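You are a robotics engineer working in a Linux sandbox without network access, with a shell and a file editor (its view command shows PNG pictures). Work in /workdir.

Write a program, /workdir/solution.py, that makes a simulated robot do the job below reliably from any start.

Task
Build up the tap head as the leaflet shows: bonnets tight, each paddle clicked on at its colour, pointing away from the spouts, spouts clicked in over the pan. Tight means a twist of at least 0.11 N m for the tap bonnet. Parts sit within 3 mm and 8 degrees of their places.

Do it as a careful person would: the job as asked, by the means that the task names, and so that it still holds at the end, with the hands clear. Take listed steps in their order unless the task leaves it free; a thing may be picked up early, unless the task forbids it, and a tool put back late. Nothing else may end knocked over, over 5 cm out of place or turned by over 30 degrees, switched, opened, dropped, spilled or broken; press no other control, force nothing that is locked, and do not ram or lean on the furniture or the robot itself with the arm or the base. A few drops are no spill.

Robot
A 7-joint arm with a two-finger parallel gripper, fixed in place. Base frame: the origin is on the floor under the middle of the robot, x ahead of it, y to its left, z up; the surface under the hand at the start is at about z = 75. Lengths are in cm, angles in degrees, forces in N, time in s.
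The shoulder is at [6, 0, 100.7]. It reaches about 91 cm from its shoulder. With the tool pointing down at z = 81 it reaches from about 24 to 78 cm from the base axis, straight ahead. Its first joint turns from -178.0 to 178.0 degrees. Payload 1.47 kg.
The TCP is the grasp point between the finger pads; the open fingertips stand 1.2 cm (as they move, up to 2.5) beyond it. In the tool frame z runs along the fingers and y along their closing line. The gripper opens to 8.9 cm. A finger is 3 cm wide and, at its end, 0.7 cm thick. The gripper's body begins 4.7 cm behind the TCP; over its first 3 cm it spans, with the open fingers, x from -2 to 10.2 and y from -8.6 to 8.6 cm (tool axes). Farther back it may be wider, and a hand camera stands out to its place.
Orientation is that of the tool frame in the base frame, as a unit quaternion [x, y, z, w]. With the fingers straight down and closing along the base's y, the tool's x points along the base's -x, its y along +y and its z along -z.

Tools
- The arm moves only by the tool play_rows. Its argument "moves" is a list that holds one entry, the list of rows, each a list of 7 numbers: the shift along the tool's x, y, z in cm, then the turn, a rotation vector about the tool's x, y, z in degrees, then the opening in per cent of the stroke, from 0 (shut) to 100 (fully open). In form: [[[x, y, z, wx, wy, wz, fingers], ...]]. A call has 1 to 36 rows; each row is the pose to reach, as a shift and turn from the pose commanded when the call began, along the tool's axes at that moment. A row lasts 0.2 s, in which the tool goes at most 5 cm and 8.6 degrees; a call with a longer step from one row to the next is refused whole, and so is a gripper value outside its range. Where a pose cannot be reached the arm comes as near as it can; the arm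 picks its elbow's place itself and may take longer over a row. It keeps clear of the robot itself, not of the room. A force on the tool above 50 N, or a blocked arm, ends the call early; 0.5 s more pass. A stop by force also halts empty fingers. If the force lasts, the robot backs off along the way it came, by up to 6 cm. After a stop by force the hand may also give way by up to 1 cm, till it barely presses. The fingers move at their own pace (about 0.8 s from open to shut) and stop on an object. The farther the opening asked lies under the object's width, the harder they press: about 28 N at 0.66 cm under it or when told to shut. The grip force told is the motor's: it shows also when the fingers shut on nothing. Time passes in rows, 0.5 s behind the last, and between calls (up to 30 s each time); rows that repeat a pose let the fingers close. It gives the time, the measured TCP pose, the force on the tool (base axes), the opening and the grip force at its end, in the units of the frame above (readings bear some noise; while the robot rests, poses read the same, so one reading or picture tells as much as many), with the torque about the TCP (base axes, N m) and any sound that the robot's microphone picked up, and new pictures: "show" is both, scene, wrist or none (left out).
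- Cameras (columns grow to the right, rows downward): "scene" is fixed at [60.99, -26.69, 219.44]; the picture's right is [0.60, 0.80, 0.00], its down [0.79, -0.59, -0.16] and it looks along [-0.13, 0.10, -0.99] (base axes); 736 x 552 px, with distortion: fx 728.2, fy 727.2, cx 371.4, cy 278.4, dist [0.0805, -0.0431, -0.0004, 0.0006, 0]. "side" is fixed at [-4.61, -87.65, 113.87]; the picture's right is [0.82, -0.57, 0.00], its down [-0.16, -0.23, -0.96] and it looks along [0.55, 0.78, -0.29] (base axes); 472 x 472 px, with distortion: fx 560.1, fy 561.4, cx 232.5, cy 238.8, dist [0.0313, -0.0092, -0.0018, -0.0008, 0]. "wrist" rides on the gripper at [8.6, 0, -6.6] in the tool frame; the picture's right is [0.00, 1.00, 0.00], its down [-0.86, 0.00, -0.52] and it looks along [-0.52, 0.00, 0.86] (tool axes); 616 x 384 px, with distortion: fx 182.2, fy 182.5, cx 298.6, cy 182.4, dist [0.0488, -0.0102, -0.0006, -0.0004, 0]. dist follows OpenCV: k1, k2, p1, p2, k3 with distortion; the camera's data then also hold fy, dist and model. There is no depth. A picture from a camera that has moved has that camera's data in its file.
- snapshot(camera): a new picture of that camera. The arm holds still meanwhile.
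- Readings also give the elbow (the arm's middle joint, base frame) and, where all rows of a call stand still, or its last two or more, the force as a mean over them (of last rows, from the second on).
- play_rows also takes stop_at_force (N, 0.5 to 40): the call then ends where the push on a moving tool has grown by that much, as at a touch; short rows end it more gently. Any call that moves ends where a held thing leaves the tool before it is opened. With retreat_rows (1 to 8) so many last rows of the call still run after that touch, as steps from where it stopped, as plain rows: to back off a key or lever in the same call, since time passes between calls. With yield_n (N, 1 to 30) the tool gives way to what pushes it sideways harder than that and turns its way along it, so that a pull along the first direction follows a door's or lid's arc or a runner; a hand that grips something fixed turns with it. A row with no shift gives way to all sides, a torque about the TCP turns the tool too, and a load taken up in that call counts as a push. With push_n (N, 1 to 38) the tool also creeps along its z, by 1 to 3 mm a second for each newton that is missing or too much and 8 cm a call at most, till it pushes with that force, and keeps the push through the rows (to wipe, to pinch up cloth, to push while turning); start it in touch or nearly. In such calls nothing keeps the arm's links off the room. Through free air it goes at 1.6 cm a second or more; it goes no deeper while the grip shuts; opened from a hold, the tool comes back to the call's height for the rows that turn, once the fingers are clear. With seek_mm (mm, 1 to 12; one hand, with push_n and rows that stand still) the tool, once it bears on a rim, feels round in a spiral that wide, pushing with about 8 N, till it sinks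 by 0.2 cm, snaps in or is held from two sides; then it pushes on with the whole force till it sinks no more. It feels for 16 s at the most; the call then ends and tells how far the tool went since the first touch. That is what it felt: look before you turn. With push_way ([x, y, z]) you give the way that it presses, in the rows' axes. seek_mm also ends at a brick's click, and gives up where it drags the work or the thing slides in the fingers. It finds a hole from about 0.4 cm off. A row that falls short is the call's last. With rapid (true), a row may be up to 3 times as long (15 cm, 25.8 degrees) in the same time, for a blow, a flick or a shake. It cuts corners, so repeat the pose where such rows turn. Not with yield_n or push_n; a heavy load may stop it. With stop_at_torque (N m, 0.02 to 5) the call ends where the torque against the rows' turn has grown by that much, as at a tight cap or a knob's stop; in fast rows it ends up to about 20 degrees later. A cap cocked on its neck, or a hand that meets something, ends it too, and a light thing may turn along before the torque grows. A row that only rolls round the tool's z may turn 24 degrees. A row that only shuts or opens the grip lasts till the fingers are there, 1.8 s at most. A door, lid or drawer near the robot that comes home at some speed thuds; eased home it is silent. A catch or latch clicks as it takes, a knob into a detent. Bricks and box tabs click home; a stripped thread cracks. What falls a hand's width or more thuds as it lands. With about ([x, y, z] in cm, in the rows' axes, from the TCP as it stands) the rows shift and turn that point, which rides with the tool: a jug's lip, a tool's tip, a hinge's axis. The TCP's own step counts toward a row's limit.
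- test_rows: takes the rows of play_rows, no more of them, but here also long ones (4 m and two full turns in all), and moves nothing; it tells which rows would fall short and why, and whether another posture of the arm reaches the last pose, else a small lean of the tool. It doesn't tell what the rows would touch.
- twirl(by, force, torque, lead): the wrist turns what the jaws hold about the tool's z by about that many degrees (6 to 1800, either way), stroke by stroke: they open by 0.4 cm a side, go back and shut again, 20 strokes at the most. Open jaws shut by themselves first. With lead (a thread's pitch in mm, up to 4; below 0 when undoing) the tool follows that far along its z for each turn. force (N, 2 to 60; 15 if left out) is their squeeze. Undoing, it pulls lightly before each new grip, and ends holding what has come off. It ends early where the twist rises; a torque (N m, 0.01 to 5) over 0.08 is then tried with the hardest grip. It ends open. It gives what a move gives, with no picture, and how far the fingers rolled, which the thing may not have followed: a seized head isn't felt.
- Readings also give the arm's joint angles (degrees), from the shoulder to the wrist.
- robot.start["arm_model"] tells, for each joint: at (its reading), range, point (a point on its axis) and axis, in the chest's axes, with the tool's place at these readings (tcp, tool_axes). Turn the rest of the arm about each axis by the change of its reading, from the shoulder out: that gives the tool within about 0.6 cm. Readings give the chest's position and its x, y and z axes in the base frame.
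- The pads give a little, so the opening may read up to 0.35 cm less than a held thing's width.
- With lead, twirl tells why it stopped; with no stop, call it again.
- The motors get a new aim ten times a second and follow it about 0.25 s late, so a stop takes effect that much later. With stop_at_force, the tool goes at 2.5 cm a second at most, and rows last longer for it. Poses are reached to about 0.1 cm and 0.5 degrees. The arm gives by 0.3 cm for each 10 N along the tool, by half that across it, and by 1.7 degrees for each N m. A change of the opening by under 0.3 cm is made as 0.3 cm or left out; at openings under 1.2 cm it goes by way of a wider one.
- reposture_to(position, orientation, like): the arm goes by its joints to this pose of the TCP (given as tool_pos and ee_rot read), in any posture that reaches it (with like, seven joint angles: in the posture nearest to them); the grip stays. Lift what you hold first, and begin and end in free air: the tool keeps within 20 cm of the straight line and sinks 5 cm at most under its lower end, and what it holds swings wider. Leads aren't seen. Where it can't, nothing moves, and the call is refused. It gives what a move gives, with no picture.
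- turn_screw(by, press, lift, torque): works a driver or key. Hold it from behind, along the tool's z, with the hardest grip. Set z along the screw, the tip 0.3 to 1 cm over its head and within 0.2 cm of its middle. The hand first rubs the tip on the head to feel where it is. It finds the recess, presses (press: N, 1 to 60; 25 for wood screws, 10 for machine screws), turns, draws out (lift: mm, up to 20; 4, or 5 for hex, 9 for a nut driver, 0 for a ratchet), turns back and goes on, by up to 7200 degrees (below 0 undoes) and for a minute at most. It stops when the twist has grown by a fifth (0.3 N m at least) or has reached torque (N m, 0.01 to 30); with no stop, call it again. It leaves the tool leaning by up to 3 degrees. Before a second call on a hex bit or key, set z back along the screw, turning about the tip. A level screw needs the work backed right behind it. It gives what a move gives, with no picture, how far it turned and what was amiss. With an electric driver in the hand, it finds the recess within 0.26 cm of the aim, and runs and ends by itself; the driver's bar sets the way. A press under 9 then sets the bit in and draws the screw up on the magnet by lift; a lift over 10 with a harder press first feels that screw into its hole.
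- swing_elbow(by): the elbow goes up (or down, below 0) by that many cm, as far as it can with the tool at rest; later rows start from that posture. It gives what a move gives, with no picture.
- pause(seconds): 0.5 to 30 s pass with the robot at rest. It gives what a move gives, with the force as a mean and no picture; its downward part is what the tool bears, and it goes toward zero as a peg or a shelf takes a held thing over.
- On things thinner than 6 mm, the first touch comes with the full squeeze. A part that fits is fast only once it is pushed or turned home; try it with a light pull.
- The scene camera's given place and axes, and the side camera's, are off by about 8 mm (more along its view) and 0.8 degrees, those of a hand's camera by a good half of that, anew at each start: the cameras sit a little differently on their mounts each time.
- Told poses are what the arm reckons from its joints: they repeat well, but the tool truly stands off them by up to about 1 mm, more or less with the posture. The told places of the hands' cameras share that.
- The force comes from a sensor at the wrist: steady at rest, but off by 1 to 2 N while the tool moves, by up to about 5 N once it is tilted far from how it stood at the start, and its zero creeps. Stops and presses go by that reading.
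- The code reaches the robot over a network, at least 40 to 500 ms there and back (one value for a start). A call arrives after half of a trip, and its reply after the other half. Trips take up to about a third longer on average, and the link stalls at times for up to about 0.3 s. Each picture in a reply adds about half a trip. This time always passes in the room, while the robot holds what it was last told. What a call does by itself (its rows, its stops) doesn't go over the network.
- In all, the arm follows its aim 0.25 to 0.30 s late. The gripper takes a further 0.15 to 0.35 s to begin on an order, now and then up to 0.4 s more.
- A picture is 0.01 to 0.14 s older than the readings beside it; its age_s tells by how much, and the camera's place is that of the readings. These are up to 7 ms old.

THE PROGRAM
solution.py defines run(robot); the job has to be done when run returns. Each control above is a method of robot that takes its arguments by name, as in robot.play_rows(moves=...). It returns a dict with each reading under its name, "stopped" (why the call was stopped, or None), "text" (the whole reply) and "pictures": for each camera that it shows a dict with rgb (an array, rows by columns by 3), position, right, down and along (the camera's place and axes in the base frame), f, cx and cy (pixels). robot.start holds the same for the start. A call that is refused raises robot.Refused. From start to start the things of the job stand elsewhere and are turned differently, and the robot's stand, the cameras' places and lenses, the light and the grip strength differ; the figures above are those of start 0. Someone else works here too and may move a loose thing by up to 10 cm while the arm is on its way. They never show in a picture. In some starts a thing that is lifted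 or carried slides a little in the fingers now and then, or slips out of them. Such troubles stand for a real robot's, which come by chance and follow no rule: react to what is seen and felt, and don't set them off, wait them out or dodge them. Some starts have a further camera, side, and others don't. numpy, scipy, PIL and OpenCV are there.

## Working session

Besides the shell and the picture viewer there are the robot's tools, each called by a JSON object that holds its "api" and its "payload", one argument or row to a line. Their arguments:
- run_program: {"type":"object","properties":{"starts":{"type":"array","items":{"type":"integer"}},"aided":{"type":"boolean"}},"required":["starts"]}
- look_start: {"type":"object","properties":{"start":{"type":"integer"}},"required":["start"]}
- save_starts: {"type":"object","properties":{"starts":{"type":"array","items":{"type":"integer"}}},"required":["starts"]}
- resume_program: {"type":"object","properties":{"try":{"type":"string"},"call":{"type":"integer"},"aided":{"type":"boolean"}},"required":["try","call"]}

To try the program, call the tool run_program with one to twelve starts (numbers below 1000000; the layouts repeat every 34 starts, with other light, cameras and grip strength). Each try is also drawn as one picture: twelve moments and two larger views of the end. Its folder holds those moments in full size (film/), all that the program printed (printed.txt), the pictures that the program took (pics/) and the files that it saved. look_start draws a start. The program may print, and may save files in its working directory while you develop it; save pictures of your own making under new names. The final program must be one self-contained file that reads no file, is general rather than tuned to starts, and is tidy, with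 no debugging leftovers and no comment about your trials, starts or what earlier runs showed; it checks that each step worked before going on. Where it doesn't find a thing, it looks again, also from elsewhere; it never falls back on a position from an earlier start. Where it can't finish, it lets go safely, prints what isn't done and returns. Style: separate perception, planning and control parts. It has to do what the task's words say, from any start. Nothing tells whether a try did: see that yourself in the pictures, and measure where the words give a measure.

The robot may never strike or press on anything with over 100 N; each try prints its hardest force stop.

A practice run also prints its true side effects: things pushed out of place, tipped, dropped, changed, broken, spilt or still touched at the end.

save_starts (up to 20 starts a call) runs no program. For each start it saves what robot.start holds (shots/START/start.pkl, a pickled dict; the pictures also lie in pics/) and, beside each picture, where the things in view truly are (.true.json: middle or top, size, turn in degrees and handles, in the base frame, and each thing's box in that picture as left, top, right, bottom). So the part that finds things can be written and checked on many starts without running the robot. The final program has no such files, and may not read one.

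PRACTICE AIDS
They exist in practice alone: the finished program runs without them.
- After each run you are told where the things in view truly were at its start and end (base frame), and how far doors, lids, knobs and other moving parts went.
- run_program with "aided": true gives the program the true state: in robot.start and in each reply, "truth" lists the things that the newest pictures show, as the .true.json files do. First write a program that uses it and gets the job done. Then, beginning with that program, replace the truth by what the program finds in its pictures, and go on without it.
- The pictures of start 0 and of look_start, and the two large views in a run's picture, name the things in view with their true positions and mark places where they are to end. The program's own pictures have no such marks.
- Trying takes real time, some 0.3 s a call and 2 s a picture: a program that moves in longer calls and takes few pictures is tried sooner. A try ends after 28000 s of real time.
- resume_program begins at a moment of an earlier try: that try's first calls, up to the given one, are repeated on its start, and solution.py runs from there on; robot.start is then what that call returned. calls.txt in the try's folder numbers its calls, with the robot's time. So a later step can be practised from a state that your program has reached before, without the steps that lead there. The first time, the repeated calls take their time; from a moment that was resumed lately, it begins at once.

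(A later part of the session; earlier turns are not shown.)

```bash
cd /workdir && cat src/80_job.py
```

```text
# =============================================================================
# Control: looking round
# =============================================================================

class Scout:
    """Moves the hand camera about to find the tap head and all that lies round it."""
    SHIFTS = ((0, 0), (-4, 8), (3, -8), (-7, -4), (6, 4))       # each survey looks from other places than the last

    def __init__(self, arm):
        self.arm, self.kin, self.rig = arm, arm.kinematics, arm.rig
        self.head = None
        self.close_views = []
        self.shifts = cycle(self.SHIFTS)

    def viewpoint(self, camera_place, pitch):
        """A reachable tool pose that has the hand camera at a place, or as near it as can be."""
        outward = unit((camera_place - self.kin.shoulder) * [1, 1, 0])
        for shift in (0, -3, 3, -6, 6, -10, 10, -15, 15, -20, 20, -26, -34):
            for lean in (pitch, pitch - 12, pitch + 12, pitch - 24):
                R = tool_axes(heading(outward) + 180, lean)
                pose = Pose(camera_place + shift * outward - R @ self.rig.mount.p, R)
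                if self.kin.polar(pose)[0] > 27 and self.kin.reaches(pose):
                    return pose
        raise Trouble("no pose to look from")

    def locate_head(self):
        self.head = find_head(self.arm.look(), self.kin.shoulder)
        facing = heading((self.head.pose if self.head else self.arm.pose).p - self.kin.shoulder)
        self.arm.reposture(self.kin.aloft(42.0, facing))
        for azimuth in (facing, 0, 40, -40, 80, -80, 20, -20, 60, -60):
            if self.head and self.calibrate():
                return self.head
            place = self.kin.shoulder + about_z(azimuth)[:, 0] * 50
            self.arm.fly(self.viewpoint(np.r_[place[:2], BENCH_Z + 36], 25), BENCH_Z + 26)
            self.head = find_head(self.arm.look(), self.kin.shoulder)
        raise Trouble("the tap head was not found")

    def calibrate(self):
        """Looks at the head from all round, which fixes its place and the camera's mount."""
        views = []
        for yaw, pitch, distance in ((180, 20, 24), (60, 0, 21), (100, 25, 19), (140, -15, 22), (180, 0, 19),
                                     (220, -15, 22), (260, 25, 19), (300, 0, 21)):
            R = tool_axes(self.head.pose.yaw + yaw, pitch)
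            camera = self.head.pose.at([-4.0, -1.4, DECK_Z]) - distance * (R @ self.rig.mount.R[:, 2])
            pose = Pose(camera - R @ self.rig.mount.p, R)
            if not self.kin.reaches(pose):
                continue
            self.arm.fly(pose, BENCH_Z + (14 if views else 26))
            views.append(self.arm.look())
            if len(views) == 1:
                self.head = find_head(views[0], self.kin.shoulder)
                if not self.head:
                    return False
        if len(views) < 5 or calibrate(views, self.head, self.rig) > 0.6:
            return False
        learn_colours(views, self.head, self.rig)
        self.close_views = views
        return True

    def survey(self):
        """Pictures of the whole station; the first time, those of the calibration come with them."""
        views, self.close_views = self.close_views, []
        side = 1 if self.head.pose.local(self.arm.aim.p)[1] > 0 else -1
        dx, dy = next(self.shifts)
        self.arm.grip = FULL_OPENING
        for x, pitch, ys in ((min(3 + dx, 4), 25, (42, 21, 0, -21, -42)), (-16 + dx, 10, (-42, -21, 0, 21, 42))):
            for y in ys:
                self.arm.untangle()
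                camera = self.head.pose.at([x, side * np.clip(y + dy, -45, 45), 27])
                self.arm.fly(self.viewpoint(camera, pitch), BENCH_Z + 17)
                views.append(self.arm.look())
        return views


# =============================================================================
# Control: taking, inserting and setting down
# =============================================================================

class Handler:
    """Takes parts from the bench and brings them to where they go."""
    LEAST_SUPPORT = {PAN: 0.3, GRILLE: 0.25, PLUNGER: 0.28, SPRING: 0.16, BONNET: 0.3, PADDLE: 0.48, SPOUT: 0.26}

    def __init__(self, arm, stock):
        self.arm, self.kin, self.stock = arm, arm.kinematics, stock
        self.part = self.grasp = None
        self.astray = False                      # whether the held part may sit badly in the fingers
        self.vain_looks = []                     # where the camera was when a part did not show
        self.retaken = []                        # the album's views that have been taken again

    def planner(self, without=None):
        return Planner(self.kin, self.stock, without)

    def holding(self):
        return self.part is not None and self.arm.gripping

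    def travel(self, goal, opening=None):
        """Goes to a pose. Jaws that are to be narrower there close before, those to be wider open after."""
        load = [skin(replace(self.part, pose=self.grasp.tool.inverse()).solids, 1.5)] if self.part else []
        if opening and opening < self.arm.grip:
            self.arm.set_grip(opening)
        self.arm.untangle()
        self.arm.follow(self.planner().route(self.arm.aim, goal, self.arm.wrist, self.arm.opening, load))
        if opening and opening > self.arm.grip:
            self.arm.set_grip(opening)

    def look_down(self, points, height, axes=None):
        """A picture from some height right over some points."""
        axes = tool_axes(heading(points.mean(0) - self.kin.shoulder) + 180, 15) if axes is None else axes
        self.travel(self.planner().lookout(points, height, axes, self.arm.rig.mount, self.vain_looks), FULL_OPENING)
        view = self.arm.look()
        self.stock.remember([view])
        return view

    def look_at(self, thing, axes=None):
        """A close picture of a thing from above; a long one lies across it."""
        if thing.kind in (PAN, GRILLE):
            away = abs(wrap(thing.pose.yaw - heading(thing.pose.p - self.kin.shoulder))) < 90
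            axes = tool_axes(thing.pose.yaw + 180 * away, 15)
        corners = np.vstack(thing.solids)
        points = box(*zip(corners.min(0)[:2], corners.max(0)[:2]), (thing.top,)) if thing.kind.round else corners
        return self.look_down(points, thing.top + 12 - points[:, 2].mean(), axes)

    def search_springs(self, area, half_x, half_y):
        """The springs on a patch round a pose, by a close look."""
        view = self.look_down(area.at(face(half_x, half_y, 1.5)), 13 if half_x > 2 else 12)
        springs = self.stock.check_springs(view, area, half_x, half_y)
        if not springs and half_x < 2:
            self.vain_looks.append(view.told.p)
        return springs

    def trace(self, part):
        """Looks for a dropped part by taking earlier pictures of the place again."""
        views, changes = [], []
        for old, things in self.stock.pictures_of(part, self.retaken, self.planner().roomy):
            self.retaken.append(old)
            with suppress(Trouble):
                self.travel(old.tool, FULL_OPENING)
                views.append(self.arm.look())
                changes.append(change_map(old, views[-1], BENCH_Z + 2, self.stock.changes_since(things)))
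        found = find_dropped(part, views, changes, self.stock.things) if len(views) > 1 else None
        DEV_dump(self, part, views, changes, found)  # DEV
        part.searches += 1
        if found and found.support > 0.92 * self.LEAST_SUPPORT[part.kind]:
            self.stock.missing.remove(part)
            self.stock.loose.append(replace(found, searches=0))

    def confirm(self, thing, views, shift):
        before = thing.pose  # DEV
        support = self.stock.refit(thing, views, shift)
        print("  seen", thing.name, round(support, 2), (thing.pose.p - before.p).round(2)[:2], thing.pose.p.round(2))  # DEV
        if support < self.LEAST_SUPPORT[thing.kind]:
            self.stock.doubt(thing)
            self.vain_looks.append(views[-1].told.p)
            raise Trouble(f"the {thing.name} is not where it was")

    def inspect(self, thing):
        """Makes sure of a loose part and its pose by a close look. Gives the picture."""
        grasp = next(self.planner(thing).grasps(thing), None)
        view = self.look_at(thing, grasp and grasp.on(thing.pose).R)
        self.confirm(thing, [view], 0.8)
        return view

    def take(self, thing, grasp, first_view):
        self.travel(hover_over(thing, grasp.on(thing.pose)), grasp.opening)
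        self.confirm(thing, [first_view, self.arm.look()], 0.3)
        racked = thing.kind is SPOUT and thing.upright
        bare_load = self.arm.load() if racked else None
        pose = grasp.on(thing.pose)
        try:
            self.close_in(thing, pose)
            self.grip(thing, grasp.hold)
        except Trouble:
            self.stock.doubt(thing)
            self.stock.botched.append((grasp.hold, pose))
            raise
        if thing.kind is GRILLE and grasp.hold.width < 1 and abs(self.arm.opening - grasp.hold.width) > 0.1:
            thing.pose, thing.witnesses = thing.pose @ GRILLE.overturn, thing.witnesses or [first_view]
            raise Trouble("the grille lies the other way up")          # its legs are thinner than its tab
        self.stock.loose.remove(thing)
        self.part, self.grasp = replace(thing, taken_after=len(self.stock.album), witnesses=[]), grasp
        self.astray = racked and bool(thing.witnesses)
        if racked:
            self.draw_from_rack(pose @ grasp.tool.inverse(), bare_load)
        elif self.arm.feel(self.arm.aim.raised(2.0), 0.5, 9.0):
            if not self.holding():
                raise Trouble(f"the {thing.name} slipped from the fingers")
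            self.stock.loose.append(thing)
            self.stock.botched.append((grasp.hold, pose))
            self.let_go()
            raise Trouble(f"the {thing.name} does not come up")
        self.arm.move(self.arm.aim.raised(3.5))

    def close_in(self, thing, pose):
        """Lowers the open jaws round a part; where they meet something, a little to either side."""
        for aside in (0.0, 0.25, -0.25):
            goal = pose @ Pose.flat(0, aside, 0)
            if aside:
                self.arm.move(self.arm.aim.raised(0.8))
                self.arm.move(goal.at_height(self.arm.aim.p[2]))
            if not self.arm.feel(goal, 0.3, 4.0) or self.short_of(goal) < (0.55 if thing.witnesses else 0.25):
                return
            print("  met", round(self.short_of(goal), 2))  # DEV
        raise Trouble(f"the fingers met something beside the {thing.name}")

    def grip(self, thing, hold):
        self.arm.set_grip(hold.width - hold.squeeze)
        if self.arm.gripping and self.arm.reading["grip_force"] < 12:
            self.arm.set_grip(self.arm.grip - 0.6)
        print("  took", thing.name, thing.rest, HOLDS[thing.kind][thing.rest].index(hold), self.arm.opening, self.arm.reading["grip_force"], self.kin.polar(self.arm.aim).round())  # DEV
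        low, high = (-0.15, 0.2) if hold is HOLDS[PADDLE][0][0] else (-0.65, 0.35)    # a hub is wider than it is high
        if not self.arm.gripping or not low < self.arm.opening - hold.width < high \
                or thing.kind is PAN and support_of(thing, self.arm.look()) < 0.2:
            raise Trouble(f"the {thing.name} was not gripped well")

    def draw_from_rack(self, spout, bare_load):
        """Stands the gripped spout straight in its hole, so that it does not bind, and draws it out."""
        straight = Pose.flat(*(spout.at(0.65 * UP) - 0.65 * UP), spout.yaw) @ self.grasp.tool
        self.arm.move(straight)
        self.arm.spiral_in(straight, 0.1)
        self.arm.move(straight.raised(2.4), 0.3)
        load = self.arm.load() - bare_load
        print("  load", round(load, 2))  # DEV
        if load > 0.95:
            self.arm.feel(straight)
            self.stock.loose.append(self.part)
            self.let_go()
            raise Trouble("the rack came up with the spout")

    def carry(self, pose, height):
        """Brings the held part to some height over a pose. Gives the tool's pose for when it is there."""
        seat = pose @ self.grasp.tool
        self.travel(seat.raised(height))
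        self.arm.look()
        if not self.holding():
            raise Trouble(f"the {self.part.name} slipped from the fingers")
        return seat

    def short_of(self, seat):
        return self.arm.pose.p[2] - seat.p[2]

    def insert(self, seat, snug, loose, beyond=0.8):
        """Lowers the held part to its seat, and feels round for the way in where it meets a rim.

        It is in when it gets within `snug` of the seat. As it may have slid along the pads, it is also in when it
        gets within `loose` and no deeper, and the way in is also sought a little to either side. The hole for a spout
        is so shallow that in this case, or if the spout is not sure to sit well in the fingers, the hole's walls have
        to be felt; it is also in when it has sunk between them by the hole's depth.
        """
        above, along_pads = seat.at_height(self.arm.aim.p[2]), unit(np.cross(seat.R[:, 1], UP))
        spout = self.part.kind is SPOUT
        snug = -np.inf if spout and self.astray else snug
        for aside in (0.0, 0.55, -0.55, 1.1, -1.1):
            self.arm.move(self.arm.aim.at_height(above.p[2]), 1.0)
            self.arm.move(above.shifted(aside * along_pads))
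            for _ in range(3):
                self.arm.feel(self.arm.aim.at_height(seat.p[2] - beyond))
                before = self.short_of(seat)
                print("  down", round(before, 2))  # DEV
                if before > snug and self.holding():
                    self.arm.press(5, seek_mm=4)
                    print("  seek", (self.arm.pose.p - seat.p).round(2), str(self.arm.reading["stopped"])[:70])  # DEV
                if not self.holding():
                    raise Trouble(f"the {self.part.name} slipped from the fingers")
                stuck = before - self.short_of(seat) < 0.15
                walls = "held from two sides" in str(self.arm.reading["stopped"])
                if self.short_of(seat) < (loose if stuck and (walls or not spout) else snug) \
                        or spout and walls and 0.9 < before - self.short_of(seat) < 1.5 and self.short_of(seat) < 1.5:
                    return
                if stuck:
                    break
            self.astray = True
        raise Trouble(f"the {self.part.name} does not go in")

    def nip(self, pose, opening, closed, height=4.0):
        """Comes down round something that stays where it is, and closes the jaws on it."""
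        self.travel(pose.raised(height), opening)
        self.arm.look()
        self.arm.move(pose.raised(height))
        self.arm.feel(pose, 0.3, 4.0)
        self.arm.set_grip(closed)

    def let_go(self, gap=0.8):
        """Opens the jaws a little and rises till the hand is clear; fingers that might hook the part draw back first."""
< truncated lines 284-380 >
... or not things) and not any(thing.witnesses for thing in things):
            things = self.comb_for_springs(sorted(things, key=self.stock.promise, reverse=True))
        if not things:
            raise Trouble(f"no {part.name} is in sight")
        return max(things, key=self.stock.promise)

    def comb_for_springs(self, guesses):
        """Close looks till one shows a spring: at the guesses in the station, all over it, then at those outside."""
        spots = [(guess.spot(guess.bottom), 1.0, 1.0) for guess in guesses]
        inside, outside = ([spot for spot in spots if (self.stock.beyond_tape(spot[0]) > 0) == out] for out in (False, True))
        rows = [(self.head.spot(x, y * (-1) ** row, 0), 4.5, 5.0)
                for row, x in enumerate((-12, -21, -3, 6)) for y in range(-40, 41, 10)]
        for patch in inside + rows + outside:
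            with suppress(Trouble):
                springs = self.hands.search_springs(*patch)
                if springs := [spring for spring in springs if self.stock.doubts(spring) <= (self.failures + 1) // 2]:
                    return springs
        return []

    def fetch(self, part, place, height):
        """Holds a part at some height over a place; one that lies awkwardly is first set down elsewhere."""
        thing = self.choose(part)
        for _ in range(6):
            view = self.hands.inspect(thing)
            plan = self.hands.planner(thing).to_place(thing, place)
            if plan:
                self.hands.take(thing, plan[0], view)
                return self.hands.carry(plan[1], height)
            may_topple = not thing.upright and part.kind in (PLUNGER, BONNET, PADDLE)
            thing = self.hands.move_aside(thing, view)
            if may_topple:
                self.look_round()
                thing = self.choose(part)
        raise Trouble(f"no grasp fits the {part.name}")

    def clear_pocket(self):
        """Sets the springs that lie where the pan goes out on the bench."""
        for y in (9.0, 4.5, 0.0, -4.5, -9.0):
            area = self.head.spot(POCKET_X, y, POCKET_Z)
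            for _ in range(4):
                springs = [spring for spring in self.hands.search_springs(area, 3.6, 4.8)
                           if (np.abs(self.head.pose.local(spring.middle)[:2] - [POCKET_X, 0]) < [4.3, 13.4]).all()]
                if not springs:
                    break
                spring = max(springs, key=self.stock.promise)
                self.hands.move_aside(spring, self.hands.inspect(spring))

    # ---- fitting ----

    def in_place(self, part):
        """Whether a close look shows a part at its place. A grille that is not well in the pan is noted as loose."""
        seen = fitted_part(part, self.hands.look_at(part))
        if seen and part.kind is GRILLE and seen.support < 0.7:
            if all(thing.upright for thing in self.stock.loose if thing.kind is GRILLE):
                self.stock.loose = [thing for thing in self.stock.loose if thing.kind is not GRILLE] + [seen]
            return False
        return seen is not None

    def fit(self, part, bring_home):
        """Has a part brought home, unless it has got there in a failed try, and checks that it is."""
        self.stock.missing = [thing for thing in self.stock.missing if thing.kind is part.kind]
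        if self.failures and self.in_place(part):
            self.stock.loose = [thing for thing in self.stock.loose if np.linalg.norm(thing.middle - part.middle) > 1.2]
            self.stock.forget_near(part, 5.0)
            self.stock.fixed.append(part)
            return
        bring_home(part)
        part.taken_after = self.hands.part.taken_after
        self.stock.fixed.append(part)
        try:
            self.hands.let_go(0.35 if part.kind is PAN else 0.9)
            if not self.in_place(part):
                raise Trouble(f"the {part.name} does not show at its place")
        except Trouble:
            self.stock.fixed.remove(part)
            self.stock.missing.append(replace(part))
            raise

    def clear_round(self, part, reach):
        """Sets aside what lies loose at a part's place."""
        for thing in [thing for thing in self.stock.loose
                      if thing.kind in HOLDS and np.linalg.norm(thing.middle - part.middle) < reach]:
            self.hands.move_aside(thing, self.hands.inspect(thing))

    def seat_pan(self, part):
        if self.failures > 1:
            self.clear_round(part, 6.0)
            self.clear_pocket()
        off_the_block = -0.08 * part.pose.R[:, 0]
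        seat = self.fetch(part, part.pose.shifted(off_the_block), 4.5)
        self.hands.insert(seat, 0.15, 0.9)
        self.arm.spiral_in(seat.shifted(-off_the_block).at_height(self.arm.aim.p[2] + 0.05), 0.0)

    def seat_grille(self, part):
        """The last circling also brings the pan to the middle of its play."""
        seat = self.fetch(part, part.pose, 3.5)
        self.hands.insert(seat, 0.15, 0.9)
        self.arm.spiral_in(seat.at_height(self.arm.aim.p[2] + 0.05), 0.25)

    def centre_grille(self, grille):
        """Slides the grille by its tab to the middle of its play, if it lies off that."""
        tab = pinch(180, 0, 0, 1.9, 0.6)
        for allowed in (0.19, 0.22, 0.25, 0.28):
            seen = fitted_part(grille, self.hands.look_at(grille))
            if not seen:
                raise Trouble("the grille does not show in the pan")
            if np.linalg.norm(seen.pose.p - grille.pose.p) < allowed:
                return
            self.hands.nip(Pose(seen.pose.p, grille.pose.R) @ tab, 2.2, 0.0)
            self.arm.spiral_in(grille.pose @ tab, 0.0)
            self.hands.let_go()
        raise Trouble("the grille does not stay in the middle of the pan")

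    def seat_plunger(self, part):
        self.hands.insert(self.fetch(part, part.pose, 4.0), 0.3, 1.0)

    def right_stem(self, plunger):
        """Sees that a plunger stands straight in its valve; jaws that close on its stem from two sides right it."""
        outward = heading(plunger.pose.p - self.arm.kinematics.shoulder)
        for yaw in (180, 270, 225, 135):
            if stem_stands(plunger, self.hands.look_at(plunger)):
                return
            self.hands.nip(Pose.flat(*plunger.pose.p, outward) @ pinch(yaw, 0, 0, 3.2, 0.6), 4.4, 0.3)
            self.hands.let_go()
        raise Trouble("the plunger does not stand straight")

    def seat_spring(self, part):
        """It is let go with its foot in the valve's neck, and sinks the rest of the way."""
        self.clear_round(part, 3.0)
        self.right_stem(plunger_under(part))
        self.hands.insert(self.fetch(part, part.pose.raised(0.65), 4.0), 0.2, 0.9, beyond=0.2)

    def seat_bonnet(self, part):
        self.hands.insert(self.fetch(part, part.pose, 3.8), 0.3, 0.75)

    def seat_paddle(self, part):
        self.hands.insert(self.fetch(part, part.pose, 2.6), 0.3, 0.85)

    def seat_spout(self, part):
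        seat = self.fetch(part, part.pose, 2.6)
        self.arm.sounds.clear()
        self.hands.insert(seat, 0.5, 0.95, beyond=0.6)
        self.click(part, (19, 26))

    def click(self, part, forces):
        """Presses down, harder if need be, till a part is heard to snap home."""
        for force in forces:
            self.arm.press(force, rows=12, yield_n=2)
            print("  pressed", self.arm.sounds, self.arm.pose.local(part.pose.p).round(2), self.arm.reading["ft_force"])  # DEV
            self.arm.ease_off()
            print("  eased", self.arm.pose.local(part.pose.p).round(2), self.arm.reading["ft_force"])  # DEV
            if any("snap" in sound or "click" in sound for sound in self.arm.sounds):
                return self.clicked.append(part)
        raise Trouble(f"the {part.name} did not click home")

    def feel_top(self, top, opening):
        """Sets the fingertips down on a spot. Gives how much higher they met something."""
        pose = top @ pinch(180, 0, 0, 0.0, opening)
        self.hands.travel(pose.raised(3.2), max(opening, 1.4))
        if not opening:
            self.arm.set_grip(0.0)
        self.arm.feel(pose.raised(-0.6))
        print("  top", round(self.hands.short_of(pose), 2))  # DEV
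        return self.hands.short_of(pose)

    def grip_bonnet(self, grip):
        self.hands.nip(grip, 4.4, 2.4)
        if not self.arm.gripping or self.hands.short_of(grip) > 0.5:
            raise Trouble("the bonnet could not be gripped")

    def tighten(self, bonnet):
        """Starts the bonnet on its thread under a push, screws it down till it is tight, and feels that it is down."""
        home = bonnet.pose.raised(THREAD_END_Z - THREAD_START_Z)
        grip = Pose.flat(*bonnet.pose.p) @ pinch(heading(home.p - self.arm.kinematics.shoulder) + 270, 0, 0, 0.4, 3.14)
        self.grip_bonnet(grip)
        if self.failures:                        # it may have dropped past the start of its thread
            self.arm.feel(grip.raised(2.0), 0.3, 4.0)
            self.arm.feel(grip)
            self.hands.let_go(1.2)
            self.grip_bonnet(grip)
        self.arm.press(5)
        turned = self.arm.roll(200, 12, push_n=5, stop_at_torque=0.12)
        print("  rolled", round(turned), self.arm.reading["stopped"], (self.arm.pose.p - grip.p).round(2))  # DEV
        for _ in range(4):
            turned += self.arm.twirl(1400 - turned, THREAD_LEAD_MM, torque=0.2)
            print("  twirled", round(turned), self.arm.reading["stopped"], (self.arm.pose.p - grip.p).round(2))  # DEV
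            if self.arm.reading["stopped"] or turned > 1300:
                break
        if "twist" not in str(self.arm.reading["stopped"]):
            raise Trouble("the bonnet did not get tight")
        tight = self.arm.aim
        self.hands.rise()
        if self.feel_top(home.raised(1.8), 1.4) > 0.3:
            self.hands.rise()
            self.hands.travel(tight.raised(4.0), 4.4)
            self.arm.feel(tight, 0.4, 4.0)
            self.arm.twirl(-turned - 60, -THREAD_LEAD_MM, torque=0.4)
            raise Trouble("the bonnet had bound on its thread")
        self.hands.rise()
        bonnet.pose = home

    def point_paddle(self, paddle):
        """Sees that a paddle, still loose on its stem, points straight back; closing jaws bring its lever round."""
        for _ in range(3):
            seen = fitted_part(paddle, self.hands.look_at(paddle))
            if not seen:
                raise Trouble(f"the {paddle.name} does not show on its stem")
            if abs(wrap(seen.pose.yaw - paddle.pose.yaw)) < 3.5:
                return
            lever = paddle.pose @ Pose.flat(3.2, 0, 0) @ pinch(180, 0, 0, 0.0, 1.6)
            self.hands.nip(lever, 5.6, 1.7)
            self.hands.let_go()
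        raise Trouble(f"the {paddle.name} does not point away from the spouts")

    def click_spout(self, spout):
        """For a spout that slid from the fingers in its socket; any other was clicked in as it was brought."""
        if spout in self.clicked:
            return
        grasp = all_grasps(SPOUT, 0)[0]
        self.hands.nip(grasp.on(spout.pose), grasp.opening, 0.0, 8.0)
        self.arm.sounds.clear()
        self.click(spout, (19, 26))
        self.hands.let_go()

    def click_paddle(self, paddle):
        if paddle in self.clicked:
            return
        self.point_paddle(paddle)
        if abs(self.feel_top(paddle.pose.raised(1.9), 0.0)) > 0.5:
            raise Trouble(f"the {paddle.name} is not down on its stem")
        self.arm.sounds.clear()
        self.click(paddle, (32, 37))
        self.hands.rise()

    # ---- the steps, and what to do when one fails ----

    def steps(self):
        """The leaflet's steps in their order, as (what, how)."""
        def fitting(part, bring_home, where=""):
            return f"fitting the {part.name}{where}", partial(self.fit, part, bring_home)

        spot = self.head.spot
        valves = [(y, colour, f" of the {colour} valve") for y, colour in zip(VALVE_YS, self.head.colours)]
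        pan, grille = Thing(PAN, spot(POCKET_X, 0, POCKET_Z)), Thing(GRILLE, spot(POCKET_X, 0, GRILLE_Z))
        steps = [("clearing the pocket", self.clear_pocket), fitting(pan, self.seat_pan),
                 fitting(grille, self.seat_grille), ("centring the grille", partial(self.centre_grille, grille))]
        steps += [fitting(Thing(PLUNGER, spot(0, y, PLUNGER_Z)), self.seat_plunger, where) for y, _, where in valves]
        steps += [fitting(Thing(SPRING, spot(0, y, SPRING_Z)), self.seat_spring, where) for y, _, where in valves]
        for y, _, where in valves:
            bonnet = Thing(BONNET, spot(0, y, THREAD_START_Z))
            steps += [fitting(bonnet, self.seat_bonnet, where), (f"tightening the bonnet{where}", partial(self.tighten, bonnet))]
        for y, colour, _ in valves:
            paddle = Thing(PADDLE, spot(0, y, PADDLE_Z), colour)
            steps += [fitting(paddle, self.seat_paddle), (f"clicking the {paddle.name} on", partial(self.click_paddle, paddle))]
        for y, _, where in valves:
            spout = Thing(SPOUT, spot(SOCKET_X, y, SPOUT_Z))
            steps += [fitting(spout, self.seat_spout, where), (f"clicking the spout{where} in", partial(self.click_spout, spout))]
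        return steps

    def persist(self, what, step):
        """Does a step; after each failure it frees the hand, looks round and tries again. True if it worked."""
        print(what)  # DEV
        for self.failures in range(self.TRIES):
            try:
                if self.failures:
                    self.hands.free_the_hand()
                    for part in list(self.stock.missing):
                        self.hands.trace(part)
                    self.look_round()
                step()
                return True
            except Exception as trouble:
                print(f"While {what}: {trouble}")
                isinstance(trouble, Trouble) or print(__import__("traceback").format_exc())  # DEV
        return False

    def stand_clear(self):
        """Ends with an empty hand high over the bench."""
        for _ in range(3):
            with suppress(Trouble):
                if self.hands.part or self.arm.aim.p[2] < BENCH_Z + 14:
                    self.hands.free_the_hand()
                return self.hands.travel(self.arm.kinematics.drawn_in(self.arm.aim.at_height(BENCH_Z + 27)), FULL_OPENING)
        with suppress(Trouble):
            if self.hands.holding():
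                self.arm.feel(self.arm.aim.at_height(BENCH_Z + 2.5), 0.4)
            self.hands.let_go()

    def do_all(self):
        if not self.begin():
            return print("Not done: all steps, as the tap head and its parts were not found.")
        left = self.steps()
        while left and self.persist(*left[0]):
            left.pop(0)
        self.stand_clear()
        print("Not done: " + "; ".join(what for what, _ in left) + "." if left else "The tap head is built up.")


def run(robot):
    Job(robot).do_all()
```

```bash
cd /workdir && cat src/55_plan.py
```

```text
# =============================================================================
# Planning: free space, grasps and routes
# =============================================================================

def skin(solids, spacing):
    """Points spread over the surface of some convex solids."""
    points = []
    for solid in solids:
        lattice = box(*(np.linspace(a, b, 2 + int((b - a) / spacing)) for a, b in zip(solid.min(0), solid.max(0))))
        faces = ConvexHull(solid).equations
        depth = (lattice @ faces[:, :3].T + faces[:, 3]).max(1)
        points += [solid, lattice[(depth < 1e-6) & (depth > -0.4 * spacing)]]
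    return np.vstack(points)


@lru_cache(maxsize=None)
def hand_points(opening):
    """Points on the fingers, and on the rest of the hand, in the tool frame."""
    solids = finger_solids(opening)
    return skin(solids[0:3] + solids[4:7], 0.6), skin([solids[3], solids[7]] + HAND_BODY, 1.5)


class Space(Grid):
    """How high things stand on the bench, and how far points stay from them."""
    MARGINS = np.array([0.0, 0.2, 0.4, 0.8, 1.4, 2.2])
    COLUMN = 12.0                                # radius kept free round the robot's own column

    def __init__(self, stock, shoulder, without):
        super().__init__(stock.head)
        self.shoulder = shoulder
        self.heights = np.zeros(self.SHAPE, np.float32)
        solids = [solid for thing in stock.things if thing is not without for solid in thing.solids]
        for solid in sorted(solids, key=lambda solid: solid[:, 2].max()):
            hull = cv2.convexHull(np.round(self.cells(solid) * 16).astype(np.int32))
            cv2.fillConvexPoly(self.heights, hull, float(solid[:, 2].max() - self.frame.p[2]), shift=4)
        own = self.cover(without.solids if without else [], 1.2)
        self.heights = np.maximum(self.heights, stock.unknown * ~own)
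        self.grown = [cv2.dilate(self.heights, disc(2 * round(margin / self.STEP) + 1)) for margin in self.MARGINS]

    def room(self, points, floor=-np.inf, coarse=True):
        """How far the nearest of some points stays from all that rises over a floor."""
        cells = np.round(self.cells(points)).astype(int)
        index = tuple(np.clip(cells[..., 1 - k], 0, self.SHAPE[k] - 1) for k in (0, 1))
        room = np.full(points.shape[:-1], -1.0)
        for margin, grown in list(zip(self.MARGINS, self.grown))[3 * coarse:]:
            tops = grown[index] + self.frame.p[2]
            room = np.maximum(room, np.minimum(np.where(tops > floor + 0.1, points[..., 2] - tops, 9.0), margin + 0.1))
        column = np.linalg.norm((points - self.shoulder)[..., :2], axis=-1) - self.COLUMN
        return np.minimum(room, np.where(points[..., 2] < self.shoulder[2] - 8, column, 9.0)).min(-1)

    def free_spots(self):
        """Places on the bench, inside the station, with nothing near."""
        free = cv2.distanceTransform((self.heights < 0.2).astype(np.uint8), cv2.DIST_L2, 5) * self.STEP
        spots = [self.frame.at([x, y, 0]) for x in np.arange(-16, 14, 2.0) for y in np.arange(-36, 37, 2.0)]
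        return [(spot, float(lookup(free, self.cells(spot[None]))[0])) for spot in spots
                if 36 < np.linalg.norm((spot - self.shoulder)[:2]) < 62]


@dataclass(frozen=True)
class Hold:
    """A way to take a part, told in the level frame that it rests in."""
    width: float                                 # between the pads
    squeeze: float                               # how far under its width the jaws are sent
    edge: tuple                                  # best and greatest height at which the pads' edge meets it
    yaws: tuple                                  # headings of the tool
    pitches: tuple
    offsets: tuple = (0.0,)                      # of the part from the middle of the pads
    at: tuple = (0, 0, 0)                        # the point of the part that it is taken at
    slack: tuple = (0,)                          # turns that the closing jaws may give it
    gaps: tuple = (1.6, 0.7)                     # how much wider than the part the jaws are on the way down
    tip_to: float = None                         # the pitch at which it is set down, if the hand is to tip it over


ALL_ROUND = tuple(range(0, 360, 10))
LEANS = (0, 12, -12, 24, 36, 48)
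OFF_MIDDLE = (0.0, 0.5, -0.5, 0.9, -0.9)
UNHOOK = Pose.flat(0, 0, -3.0)                   # draws the fingers out of a spout's arch or a grille's slots


def paddle_lying(tipping_yaws, hub_width, lever_width):
    """By its ends, to tip it over; or by its hub, its ends or its lever, to lay it down elsewhere."""
    return [Hold(5.83, 0.7, (0.12, 0.45), tipping_yaws, (0, -8, 8), (-0.6, -0.3), at=(1.83, 0, 0.95), tip_to=62),
            Hold(hub_width, 0.7, (0.3, 1.0), (0, 180), LEANS, OFF_MIDDLE, at=(0, 0, 0.95)),
            Hold(5.83, 0.7, (0.12, 0.6), (90, 270), LEANS + (-24,), OFF_MIDDLE, at=(1.83, 0, 0.6)),
            Hold(lever_width, 0.7, (0.15, 0.7), (0, 180), LEANS + (-24,), OFF_MIDDLE, at=(3.6, 0, 0.7))]


def grille_on_edge(yaw):
    """By its tab, to stand it up or to set it down elsewhere."""
    return [Hold(0.6, 0.6, (1.65, 2.5), (yaw,), (62,), at=(0, 0, 2.2), tip_to=-4),
            Hold(0.6, 0.6, (2.4, 2.8), (yaw,), (0, 15, 30), (1.2,), at=(0, 0, 2.6))]


def spout_lying(side):
    """By its leg, to stand it up; or by its collar, its arch or its whole width, to lay it down elsewhere."""
    return [Hold(1.0, 1.0, (0.12, 0.3), (-90 * side,), (62, 55), (-1.5,), at=(0, 0, 3.5), tip_to=-28),
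            Hold(1.6, 1.0, (0.15, 0.55), (90, 270), (0, 15, -15), OFF_MIDDLE[:3], at=(0, 0, 1.9))] \
        + [Hold(1.5, 1.5, (0.12, 0.45), (90 - side * angle, 270 - side * angle), (0, 15, -15), at=arch_point(angle, 2.75))
           for angle in (45, 90, 135)] \
        + [Hold(7.0, 0.9, (0.12, 0.45), (90, 270), (0, 15, -15), OFF_MIDDLE[:3], at=(-3.0, 0, 4.3))]


HOLDS = {                                        # for each rest; only the very first hold serves to fit the part
    PAN: [[Hold(5.6, 1.3, (1.0, 1.4), (90, 270), (0, 10, -10)),
           Hold(5.6, 1.3, (1.65, 1.65), (90, 270), (0,), gaps=(0.6,))]],
    GRILLE: [[Hold(0.6, 0.6, (1.9, 2.4), (0, 180), (0, 10, -10, 20, -20)),
              Hold(4.7, 0.7, (0.5, 1.2), (90, 270), (0, 10, -10))], grille_on_edge(0), grille_on_edge(180),
             [Hold(0.4, 0.4, (2.15, 2.6), (0, 180), (-28,), tip_to=67),
              Hold(0.4, 0.4, (1.9, 2.4), (0, 180), (0, 10, -10, 20, -20))]],
    PLUNGER: [[Hold(0.6, 0.6, (2.6, 3.2), ALL_ROUND, LEANS, OFF_MIDDLE)],
              [Hold(0.6, 0.6, (0.08, 0.15), (90,), (-16, -10, -22), (1.5,), at=(0, 0, 4.1), tip_to=70),
               Hold(1.6, 0.5, (0.15, 0.6), (90, 270), LEANS, OFF_MIDDLE + (1.3, -1.3), at=(0, 0, 0.5)),
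               Hold(0.6, 0.6, (0.1, 0.36), (90, 270), LEANS, (0.0, 1.4, -1.4), at=(0, 0, 2.8)),
               Hold(4.65, 0.6, (0.1, 0.35), (0, 180), LEANS, (0.0, 1.2, -1.2), at=(0, 0, 2.3))]],
    SPRING: [[Hold(1.4, 0.7, (0.7, 1.1), ALL_ROUND, LEANS, OFF_MIDDLE + (1.15, -1.15))],
             [Hold(1.4, 0.7, (0.12, 0.45), (90, 270), (0,), (-1.0, -0.6), at=(0, 0, 0.75), tip_to=62),
              Hold(1.4, 0.7, (0.12, 0.55), (90, 270), LEANS, OFF_MIDDLE + (1.3, -1.3), at=(0, 0, 0.75)),
              Hold(1.5, 0.7, (0.3, 1.05), (0, 180), LEANS, OFF_MIDDLE + (1.2, -1.2), at=(0, 0, 0.75)),
              Hold(1.95, 0.9, (0.2, 0.8), (20, 45, 70, 110, 135, 160, 200, 225, 250, 290, 315, 340), LEANS, OFF_MIDDLE,
                   at=(0, 0, 0.75))]],
    BONNET: [[Hold(3.14, 1.3, (0.4, 1.1), ALL_ROUND, LEANS, OFF_MIDDLE)],
             [Hold(3.14, 1.0, (0.6, 1.0), (90,), (0, -12), (-0.7,), at=(0, 0, 0.9), tip_to=62),
              Hold(3.14, 1.0, (0.6, 1.1), (90, 270), LEANS, OFF_MIDDLE, at=(0, 0, 0.9)),
              Hold(1.8, 0.7, (0.8, 2.0), (0, 180), LEANS, OFF_MIDDLE, at=(0, 0, 0.9))],
             [Hold(3.14, 1.0, (0.45, 1.0), ALL_ROUND, (-24,), (-0.3,), tip_to=64),
              Hold(3.14, 1.0, (0.4, 1.1), ALL_ROUND, LEANS, OFF_MIDDLE)]],
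    PADDLE: [[Hold(2.16, 1.3, (0.3, 1.0), (180, 173, 187, 0, 7, -7), LEANS + (-24,), OFF_MIDDLE),
              Hold(1.6, 0.7, (0.2, 0.7), (0, 180), LEANS + (-24,), OFF_MIDDLE, at=(3.2, 0, 0)),
              Hold(5.83, 0.7, (0.15, 0.55), (90, 270), LEANS, OFF_MIDDLE, at=(1.83, 0, 0)),
              Hold(2.16, 0.7, (0.3, 1.0), (20, -20, 160, 200, 35, -35, 145, 215), LEANS, OFF_MIDDLE)],
             paddle_lying((90,), 1.9, 1.3), paddle_lying((270,), 1.9, 1.3), paddle_lying((90, 270), 2.16, 1.6)],
    SPOUT: [[Hold(1.0, 1.0, (4.5, 4.5), (180,), (0,), (1.0,), slack=(0, 8, -8, 16, -16))], spout_lying(1), spout_lying(-1)],
}


@dataclass(frozen=True)
class Grasp:
    tool: Pose                                   # the tool in the part's frame, once it is held
    opening: float                               # on the way down to it
    cost: float
    rest: np.ndarray                             # how the part is turned when set down from this grasp
    hold: Hold
    slack: float
    fits: bool                                   # good enough to fit the part with

    def on(self, pose):
        """Where the tool goes to take a part at a pose."""
        return Pose(pose.p, about_z(self.slack) @ pose.R) @ self.tool

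    def levelled(self, pose, flat):
        """For a part that leans: the tool meets it at the same point, but turned as if it lay flat."""
        tool = pose.inverse() @ (flat @ self.tool).shifted(pose.at(self.hold.at) - flat.at(self.hold.at))
        return replace(self, tool=tool, rest=self.rest @ self.tool.R @ tool.R.T, slack=0.0, fits=False)


def pinch(yaw, pitch, offset, tips, width):
    """The tool round the vertical through the origin, with the lowest corner of its pads at a height."""
    R = tool_axes(yaw, pitch)
    end = np.array([offset, 0.0, fingertip_reach(width)])
    lowest = np.array([-1.5 * np.sign(pitch), 0.0, end[2]])
    return Pose(np.r_[-(R @ end)[:2], tips - (R @ lowest)[2]], R)


def pad_rise(pitch, offset):
    """How much higher than their lowest corner the pads meet a part."""
    return (1.5 + offset * np.sign(pitch)) * abs(np.sin(np.radians(pitch)))


@lru_cache(maxsize=None)
def all_grasps(kind, rest):
    """The grasps that the holds of a part allow in one of its rests."""
    lying, grasps = kind.rests[rest], []
    for rank, hold in enumerate(HOLDS[kind][rest]):
        best, highest = hold.edge
        for yaw, pitch, offset, slack in product(hold.yaws, hold.pitches, hold.offsets, hold.slack):
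            rise = pad_rise(pitch, offset)
            skew = 0 if kind.round else abs(wrap(4 * yaw)) / 4
            cost = 4 * rank + abs(pitch - hold.pitches[0]) / 15 + abs(offset - hold.offsets[0]) + (abs(slack) + skew) / 15
            low = max(best - 0.4 * rise, min(best, 0.15))
            if low + rise > highest:
                continue
            for tips in (low, highest - rise) if highest - rise > low + 0.2 else (low,):
                tool = lying.inverse() @ pinch(yaw, pitch, offset, tips, hold.width).shifted(lying.at(hold.at) * [1, 1, 0])
                left = tool_axes(yaw, hold.tip_to or pitch) @ tool.R.T
                grasps += [Grasp(tool, hold.width + gap, cost + 3 * (tips - low) + (1.6 - gap) / 2, left, hold, slack,
                                 fits=rest == rank == 0) for gap in hold.gaps]
    return grasps


def hooks(thing, grasp):
    """Whether a part that has been tipped over would catch on fingers that rose straight up."""
    return thing.kind in (SPOUT, GRILLE) and grasp.hold.tip_to is not None


def grasps_of(thing):
    """All grasps of a part as it lies. One that leans on something is not tipped before it has been laid flat."""
    grasps, flat = all_grasps(thing.kind, thing.rest), thing.settled(BENCH_Z).pose
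    if flat.R[2] @ thing.pose.R[2] > np.cos(np.radians(8)):
        return grasps
    plain = [grasp for grasp in grasps if grasp.hold.tip_to is None]
    return [grasp.levelled(thing.pose, flat) for grasp in plain] + [replace(grasp, cost=grasp.cost + 3) for grasp in plain]


class Planner:
    """Plans for the bench as it is known, leaving out the part in question."""

    def __init__(self, kinematics, stock, without=None):
        self.kin, self.stock = kinematics, stock
        self.space = Space(stock, kinematics.shoulder, without)

    def strain(self, pose, opening, floor):
        """What a tool pose costs for want of room; infinite where the hand would touch something."""
        fingers, body = hand_points(round(opening, 1))
        body_room = self.space.room(pose.at(body))
        finger_room = self.space.room(pose.at(fingers), floor, coarse=False)
        if body_room < 0.3 or finger_room < 0.04:
            return np.inf
        return 4 * max(0.9 - finger_room, 0) + 0.6 * (2.3 - body_room) ** 2 + (self.kin.polar(pose)[5] / 180 - 1) ** 2

    def reaches(self, *poses, roll=Kinematics.MOST_ROLL):
        """Whether the arm gets to some poses with its wrist clear of things."""
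        for pose in poses:
            angles = self.kin.solve(pose)
            if angles is None or abs(angles[6]) > roll \
                    or self.space.room(self.kin.forward(angles)[1][4] + ring(6.0, -6.0)) < 0.5:
                return False
        return True

    def grasps(self, thing):
        """The grasps of a part that have room and are in reach, the best first."""
        options = grasps_of(thing)
        queue = [(grasp.cost, False, k) for k, grasp in enumerate(options)]
        heapq.heapify(queue)
        while queue:
            cost, weighed, k = heapq.heappop(queue)
            pose = options[k].on(thing.pose)
            if weighed:
                if self.reaches(pose, hover_over(thing, pose)):
                    yield options[k]
            elif self.kin.may_reach(pose):
                width = options[k].hold.width
                tips = pose.at(face(1.5, width / 2, fingertip_reach(width)))[:, 2].min()
                floor = tips + 0.3 if thing.witnesses else min(thing.bottom, tips - 0.1)
                strain = self.strain(pose, options[k].opening, floor)
                if np.isfinite(strain) and self.space.room(pose.at(hand_points(round(width, 1))[0]), floor, coarse=False) < 0:
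                    continue                     # the jaws would close on something else
                botches = self.stock.botches(options[k].hold, pose)
                if np.isfinite(strain) and botches < 2:
                    heapq.heappush(queue, (cost + strain + 2 * botches, True, k))

    def best_goal(self, grasp, goals, suits=lambda pose: True):
        """Of some (cost, pose) for a held part, the best that suits and that the hand can bring it down to, or None."""
        ranked = [(cost + self.strain(pose @ grasp.tool, grasp.hold.width + 0.8, np.inf), pose) for cost, pose in goals]
        for cost, pose in sorted(ranked, key=lambda entry: entry[0]):
            if np.isfinite(cost) and self.reaches(pose @ grasp.tool, (pose @ grasp.tool).raised(6.0)) and suits(pose):
                return pose
        return None

    def to_place(self, thing, place):
        """(grasp, the part's pose at its place) for fitting it in one go, or None."""
        turns = range(0, 360, 15) if thing.kind.round else (0, 180) if thing.kind in (PAN, GRILLE) else (0,)
        goals = [(0.0, place @ Pose.flat(0, 0, 0, yaw)) for yaw in turns]
        for grasp in islice(self.grasps(thing), 30 if thing.upright else 0):
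            goal = grasp.fits and self.best_goal(grasp, goals)
            if goal:
                return grasp, goal
        return None

    def to_free_spot(self, thing):
        """(grasp, the part's pose elsewhere) for setting it down where it is easier to take, or None."""
        plans = ((grasp, self.free_goal(thing, grasp)) for grasp in islice(self.grasps(thing), 8))
        return next((plan for plan in plans if plan[1]), None)

    def free_goal(self, thing, grasp):
        """A pose in which a held part can be set down, or None. One that is to lie must then be easy to stand up."""
        def suits(pose):
            lying = Thing(thing.kind, pose).settled(BENCH_Z)
            if hooks(thing, grasp) and not self.reaches((pose @ grasp.tool @ UNHOOK).raised(4.0)):
                return False
            return lying.upright or any(other.hold.tip_to for other in islice(self.grasps(lying), 1))

        places = self.rack_holes() if thing.kind is SPOUT and grasp.rest[2, 2] > 0.5 else self.bench_spots(thing, grasp)
        return next(filter(None, (self.best_goal(grasp, goals, suits) for goals in islice(places, 40))), None)

    def bench_spots(self, thing, grasp):
        """For one free spot after another, the best first, the (cost, pose) in which a held part has room there.

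        If there is no room elsewhere, a part may be tipped over where it lies.
        """
        points = skin(thing.kind.solids, 1.0) @ grasp.rest.T
        foot = -points[:, 2].min() * UP
        spots = [(np.linalg.norm(spot - thing.pose.p) / 25 + max(8 - free, 0), spot)
                 for spot, free in self.space.free_spots() if free > 3 and np.linalg.norm((spot - thing.pose.p)[:2]) > 3]
        for _, spot in sorted(spots, key=lambda entry: entry[0])[::3]:
            spins = {yaw: about_z(heading(spot - self.kin.shoulder) + yaw) for yaw in range(-180, 180, 20)}
            goals = [(0 if thing.kind.round else abs(yaw) / 60, Pose(spot + foot, spin @ grasp.rest))
                     for yaw, spin in spins.items() if self.space.room(spot + foot + points @ spin.T, spot[2]) > 1.4]
            if goals:
                yield goals
        own = thing.spot(BENCH_Z)
        if grasp.hold.tip_to is not None and self.space.room(own.at(points + foot), BENCH_Z) > 0.8:
            yield [(0.0, own @ Pose(foot, grasp.rest))]

    def rack_holes(self):
        """For each hole of the rack, the (cost, pose) in which a spout has room there and can be taken again."""
        arch = np.vstack(SPOUT_SOLIDS[3:])
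        for rack, hole in product(self.stock.racks, RACK_HOLES):
            poses = [rack.pose @ Pose.flat(0, hole, RACK_FLOOR, yaw) for yaw in range(0, 360, 15)]
            yield [(0.0, pose) for pose in poses
                   if self.space.room(pose.at(arch)) > 0.8 and any(self.grasps(Thing(SPOUT, pose)))]

    def lookout(self, points, height, axes, mount, shun=()):
        """A tool pose with the hand camera some height over some points, turned as near to some axes as can be.

        It keeps away from the camera places that are to be shunned, and from those with something in the way.
        """
        middle = points.mean(0)
        outward = unit((middle - self.kin.shoulder) * [1, 1, 0])
        turned = [axes] + [tool_axes(heading(outward) + 180 + yaw, pitch)
                           for pitch in (5, 20, 40) for yaw in (0, 25, -25, 50, -50, 90, -90, 130, -130)]
        places = []
        for (back, side), rise in product(((0, 0), (3, 0), (-3, 0), (0, 3), (0, -3), (6, 0), (-6, 0), (5, 5), (5, -5),
                                           (10, 0), (15, 0)), (0, 3, 7)):
            place = middle + (height + rise) * UP - back * outward + side * np.cross(UP, outward)
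            hidden = self.space.room(np.linspace(middle, place, 25)[8:], coarse=False) < 0.6
            known = sum(np.linalg.norm(place - other) < 2.5 for other in shun)
            places.append((np.hypot(back, side) / 2 + rise / 4 + 3 * hidden + 4 * known, place))
        options = [(cost + np.linalg.norm(turn_vector(R @ axes.T)) / 90, Pose(place - R @ mount.p, R))
                   for R in turned for cost, place in places]
        for _, pose in sorted(options, key=lambda entry: entry[0]):
            x, y, z = (pose @ mount).local(points).T
            if (np.abs(x) < 1.2 * z).all() and (y > -0.85 * z).all() and (y < 0.3 * z).all() \
                    and self.kin.may_reach(pose) and self.roomy(pose) and self.reaches(pose):
                return pose
        raise Trouble("no pose to look from")

    def clear(self, poses, openings, load=(), tight=()):
        """Whether the hand, at some openings and with the points of its load, keeps well off all things.

        Right over some tight poses less room will do.
        """
        hands = [hand_points(round(opening, 1)) for opening in openings]
        points = np.vstack([fingers[::3] for fingers, _ in hands] + [hands[-1][1], *load])
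        for pose in poses:
            aside = min([np.abs(pose.at(points[::20]) - end.at(points[::20]))[:, :2].max() for end in tight], default=99)
            if self.space.room(pose.at(points), coarse=aside > 3) < min(1.45, 0.25 + 0.2 * aside):
                return False
        return True

    def roomy(self, pose):
        """Whether the hand keeps well off all things at a pose, however wide its jaws are."""
        return self.clear([pose], [0.0, 4.0, FULL_OPENING])

    def route(self, start, goal, wrist, opening, load=()):
        """A path that goes up as far as needed, sweeps round the robot and comes straight down."""
        for tight, height, (inner, outer) in product(((), (start, goal)), (0, 10, 13, 17, 22, 28, 34),
                                                     ((0, 99), (34, 64), (40, 52))):
            ends = [pose.at_height(max(pose.p[2], BENCH_Z + height)) for pose in (start, goal)]
            vias = [self.kin.within(pose, inner, outer) for pose in ends]
            for first, last in ((ends[0], ends[1]), (start, ends[1]), (ends[0], goal), (start, goal)):
                sweep = self.kin.sweep([first, *vias, last], wrist)
                if self.clear(sweep[::-1], [opening], load, tight) and self.reaches(first, *sweep[::-4], roll=np.inf):
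                    return cornered(line(start, first), sweep, line(last, goal))
        raise Trouble("no free way for the arm")


def hover_over(thing, grasp_pose):
    """The pose above a grasp from which the hand camera sees the part beyond the fingertips."""
    tips = grasp_pose.at([0, 0, 2.5])[2]
    return grasp_pose.raised(thing.top + 4.0 - tips)
```

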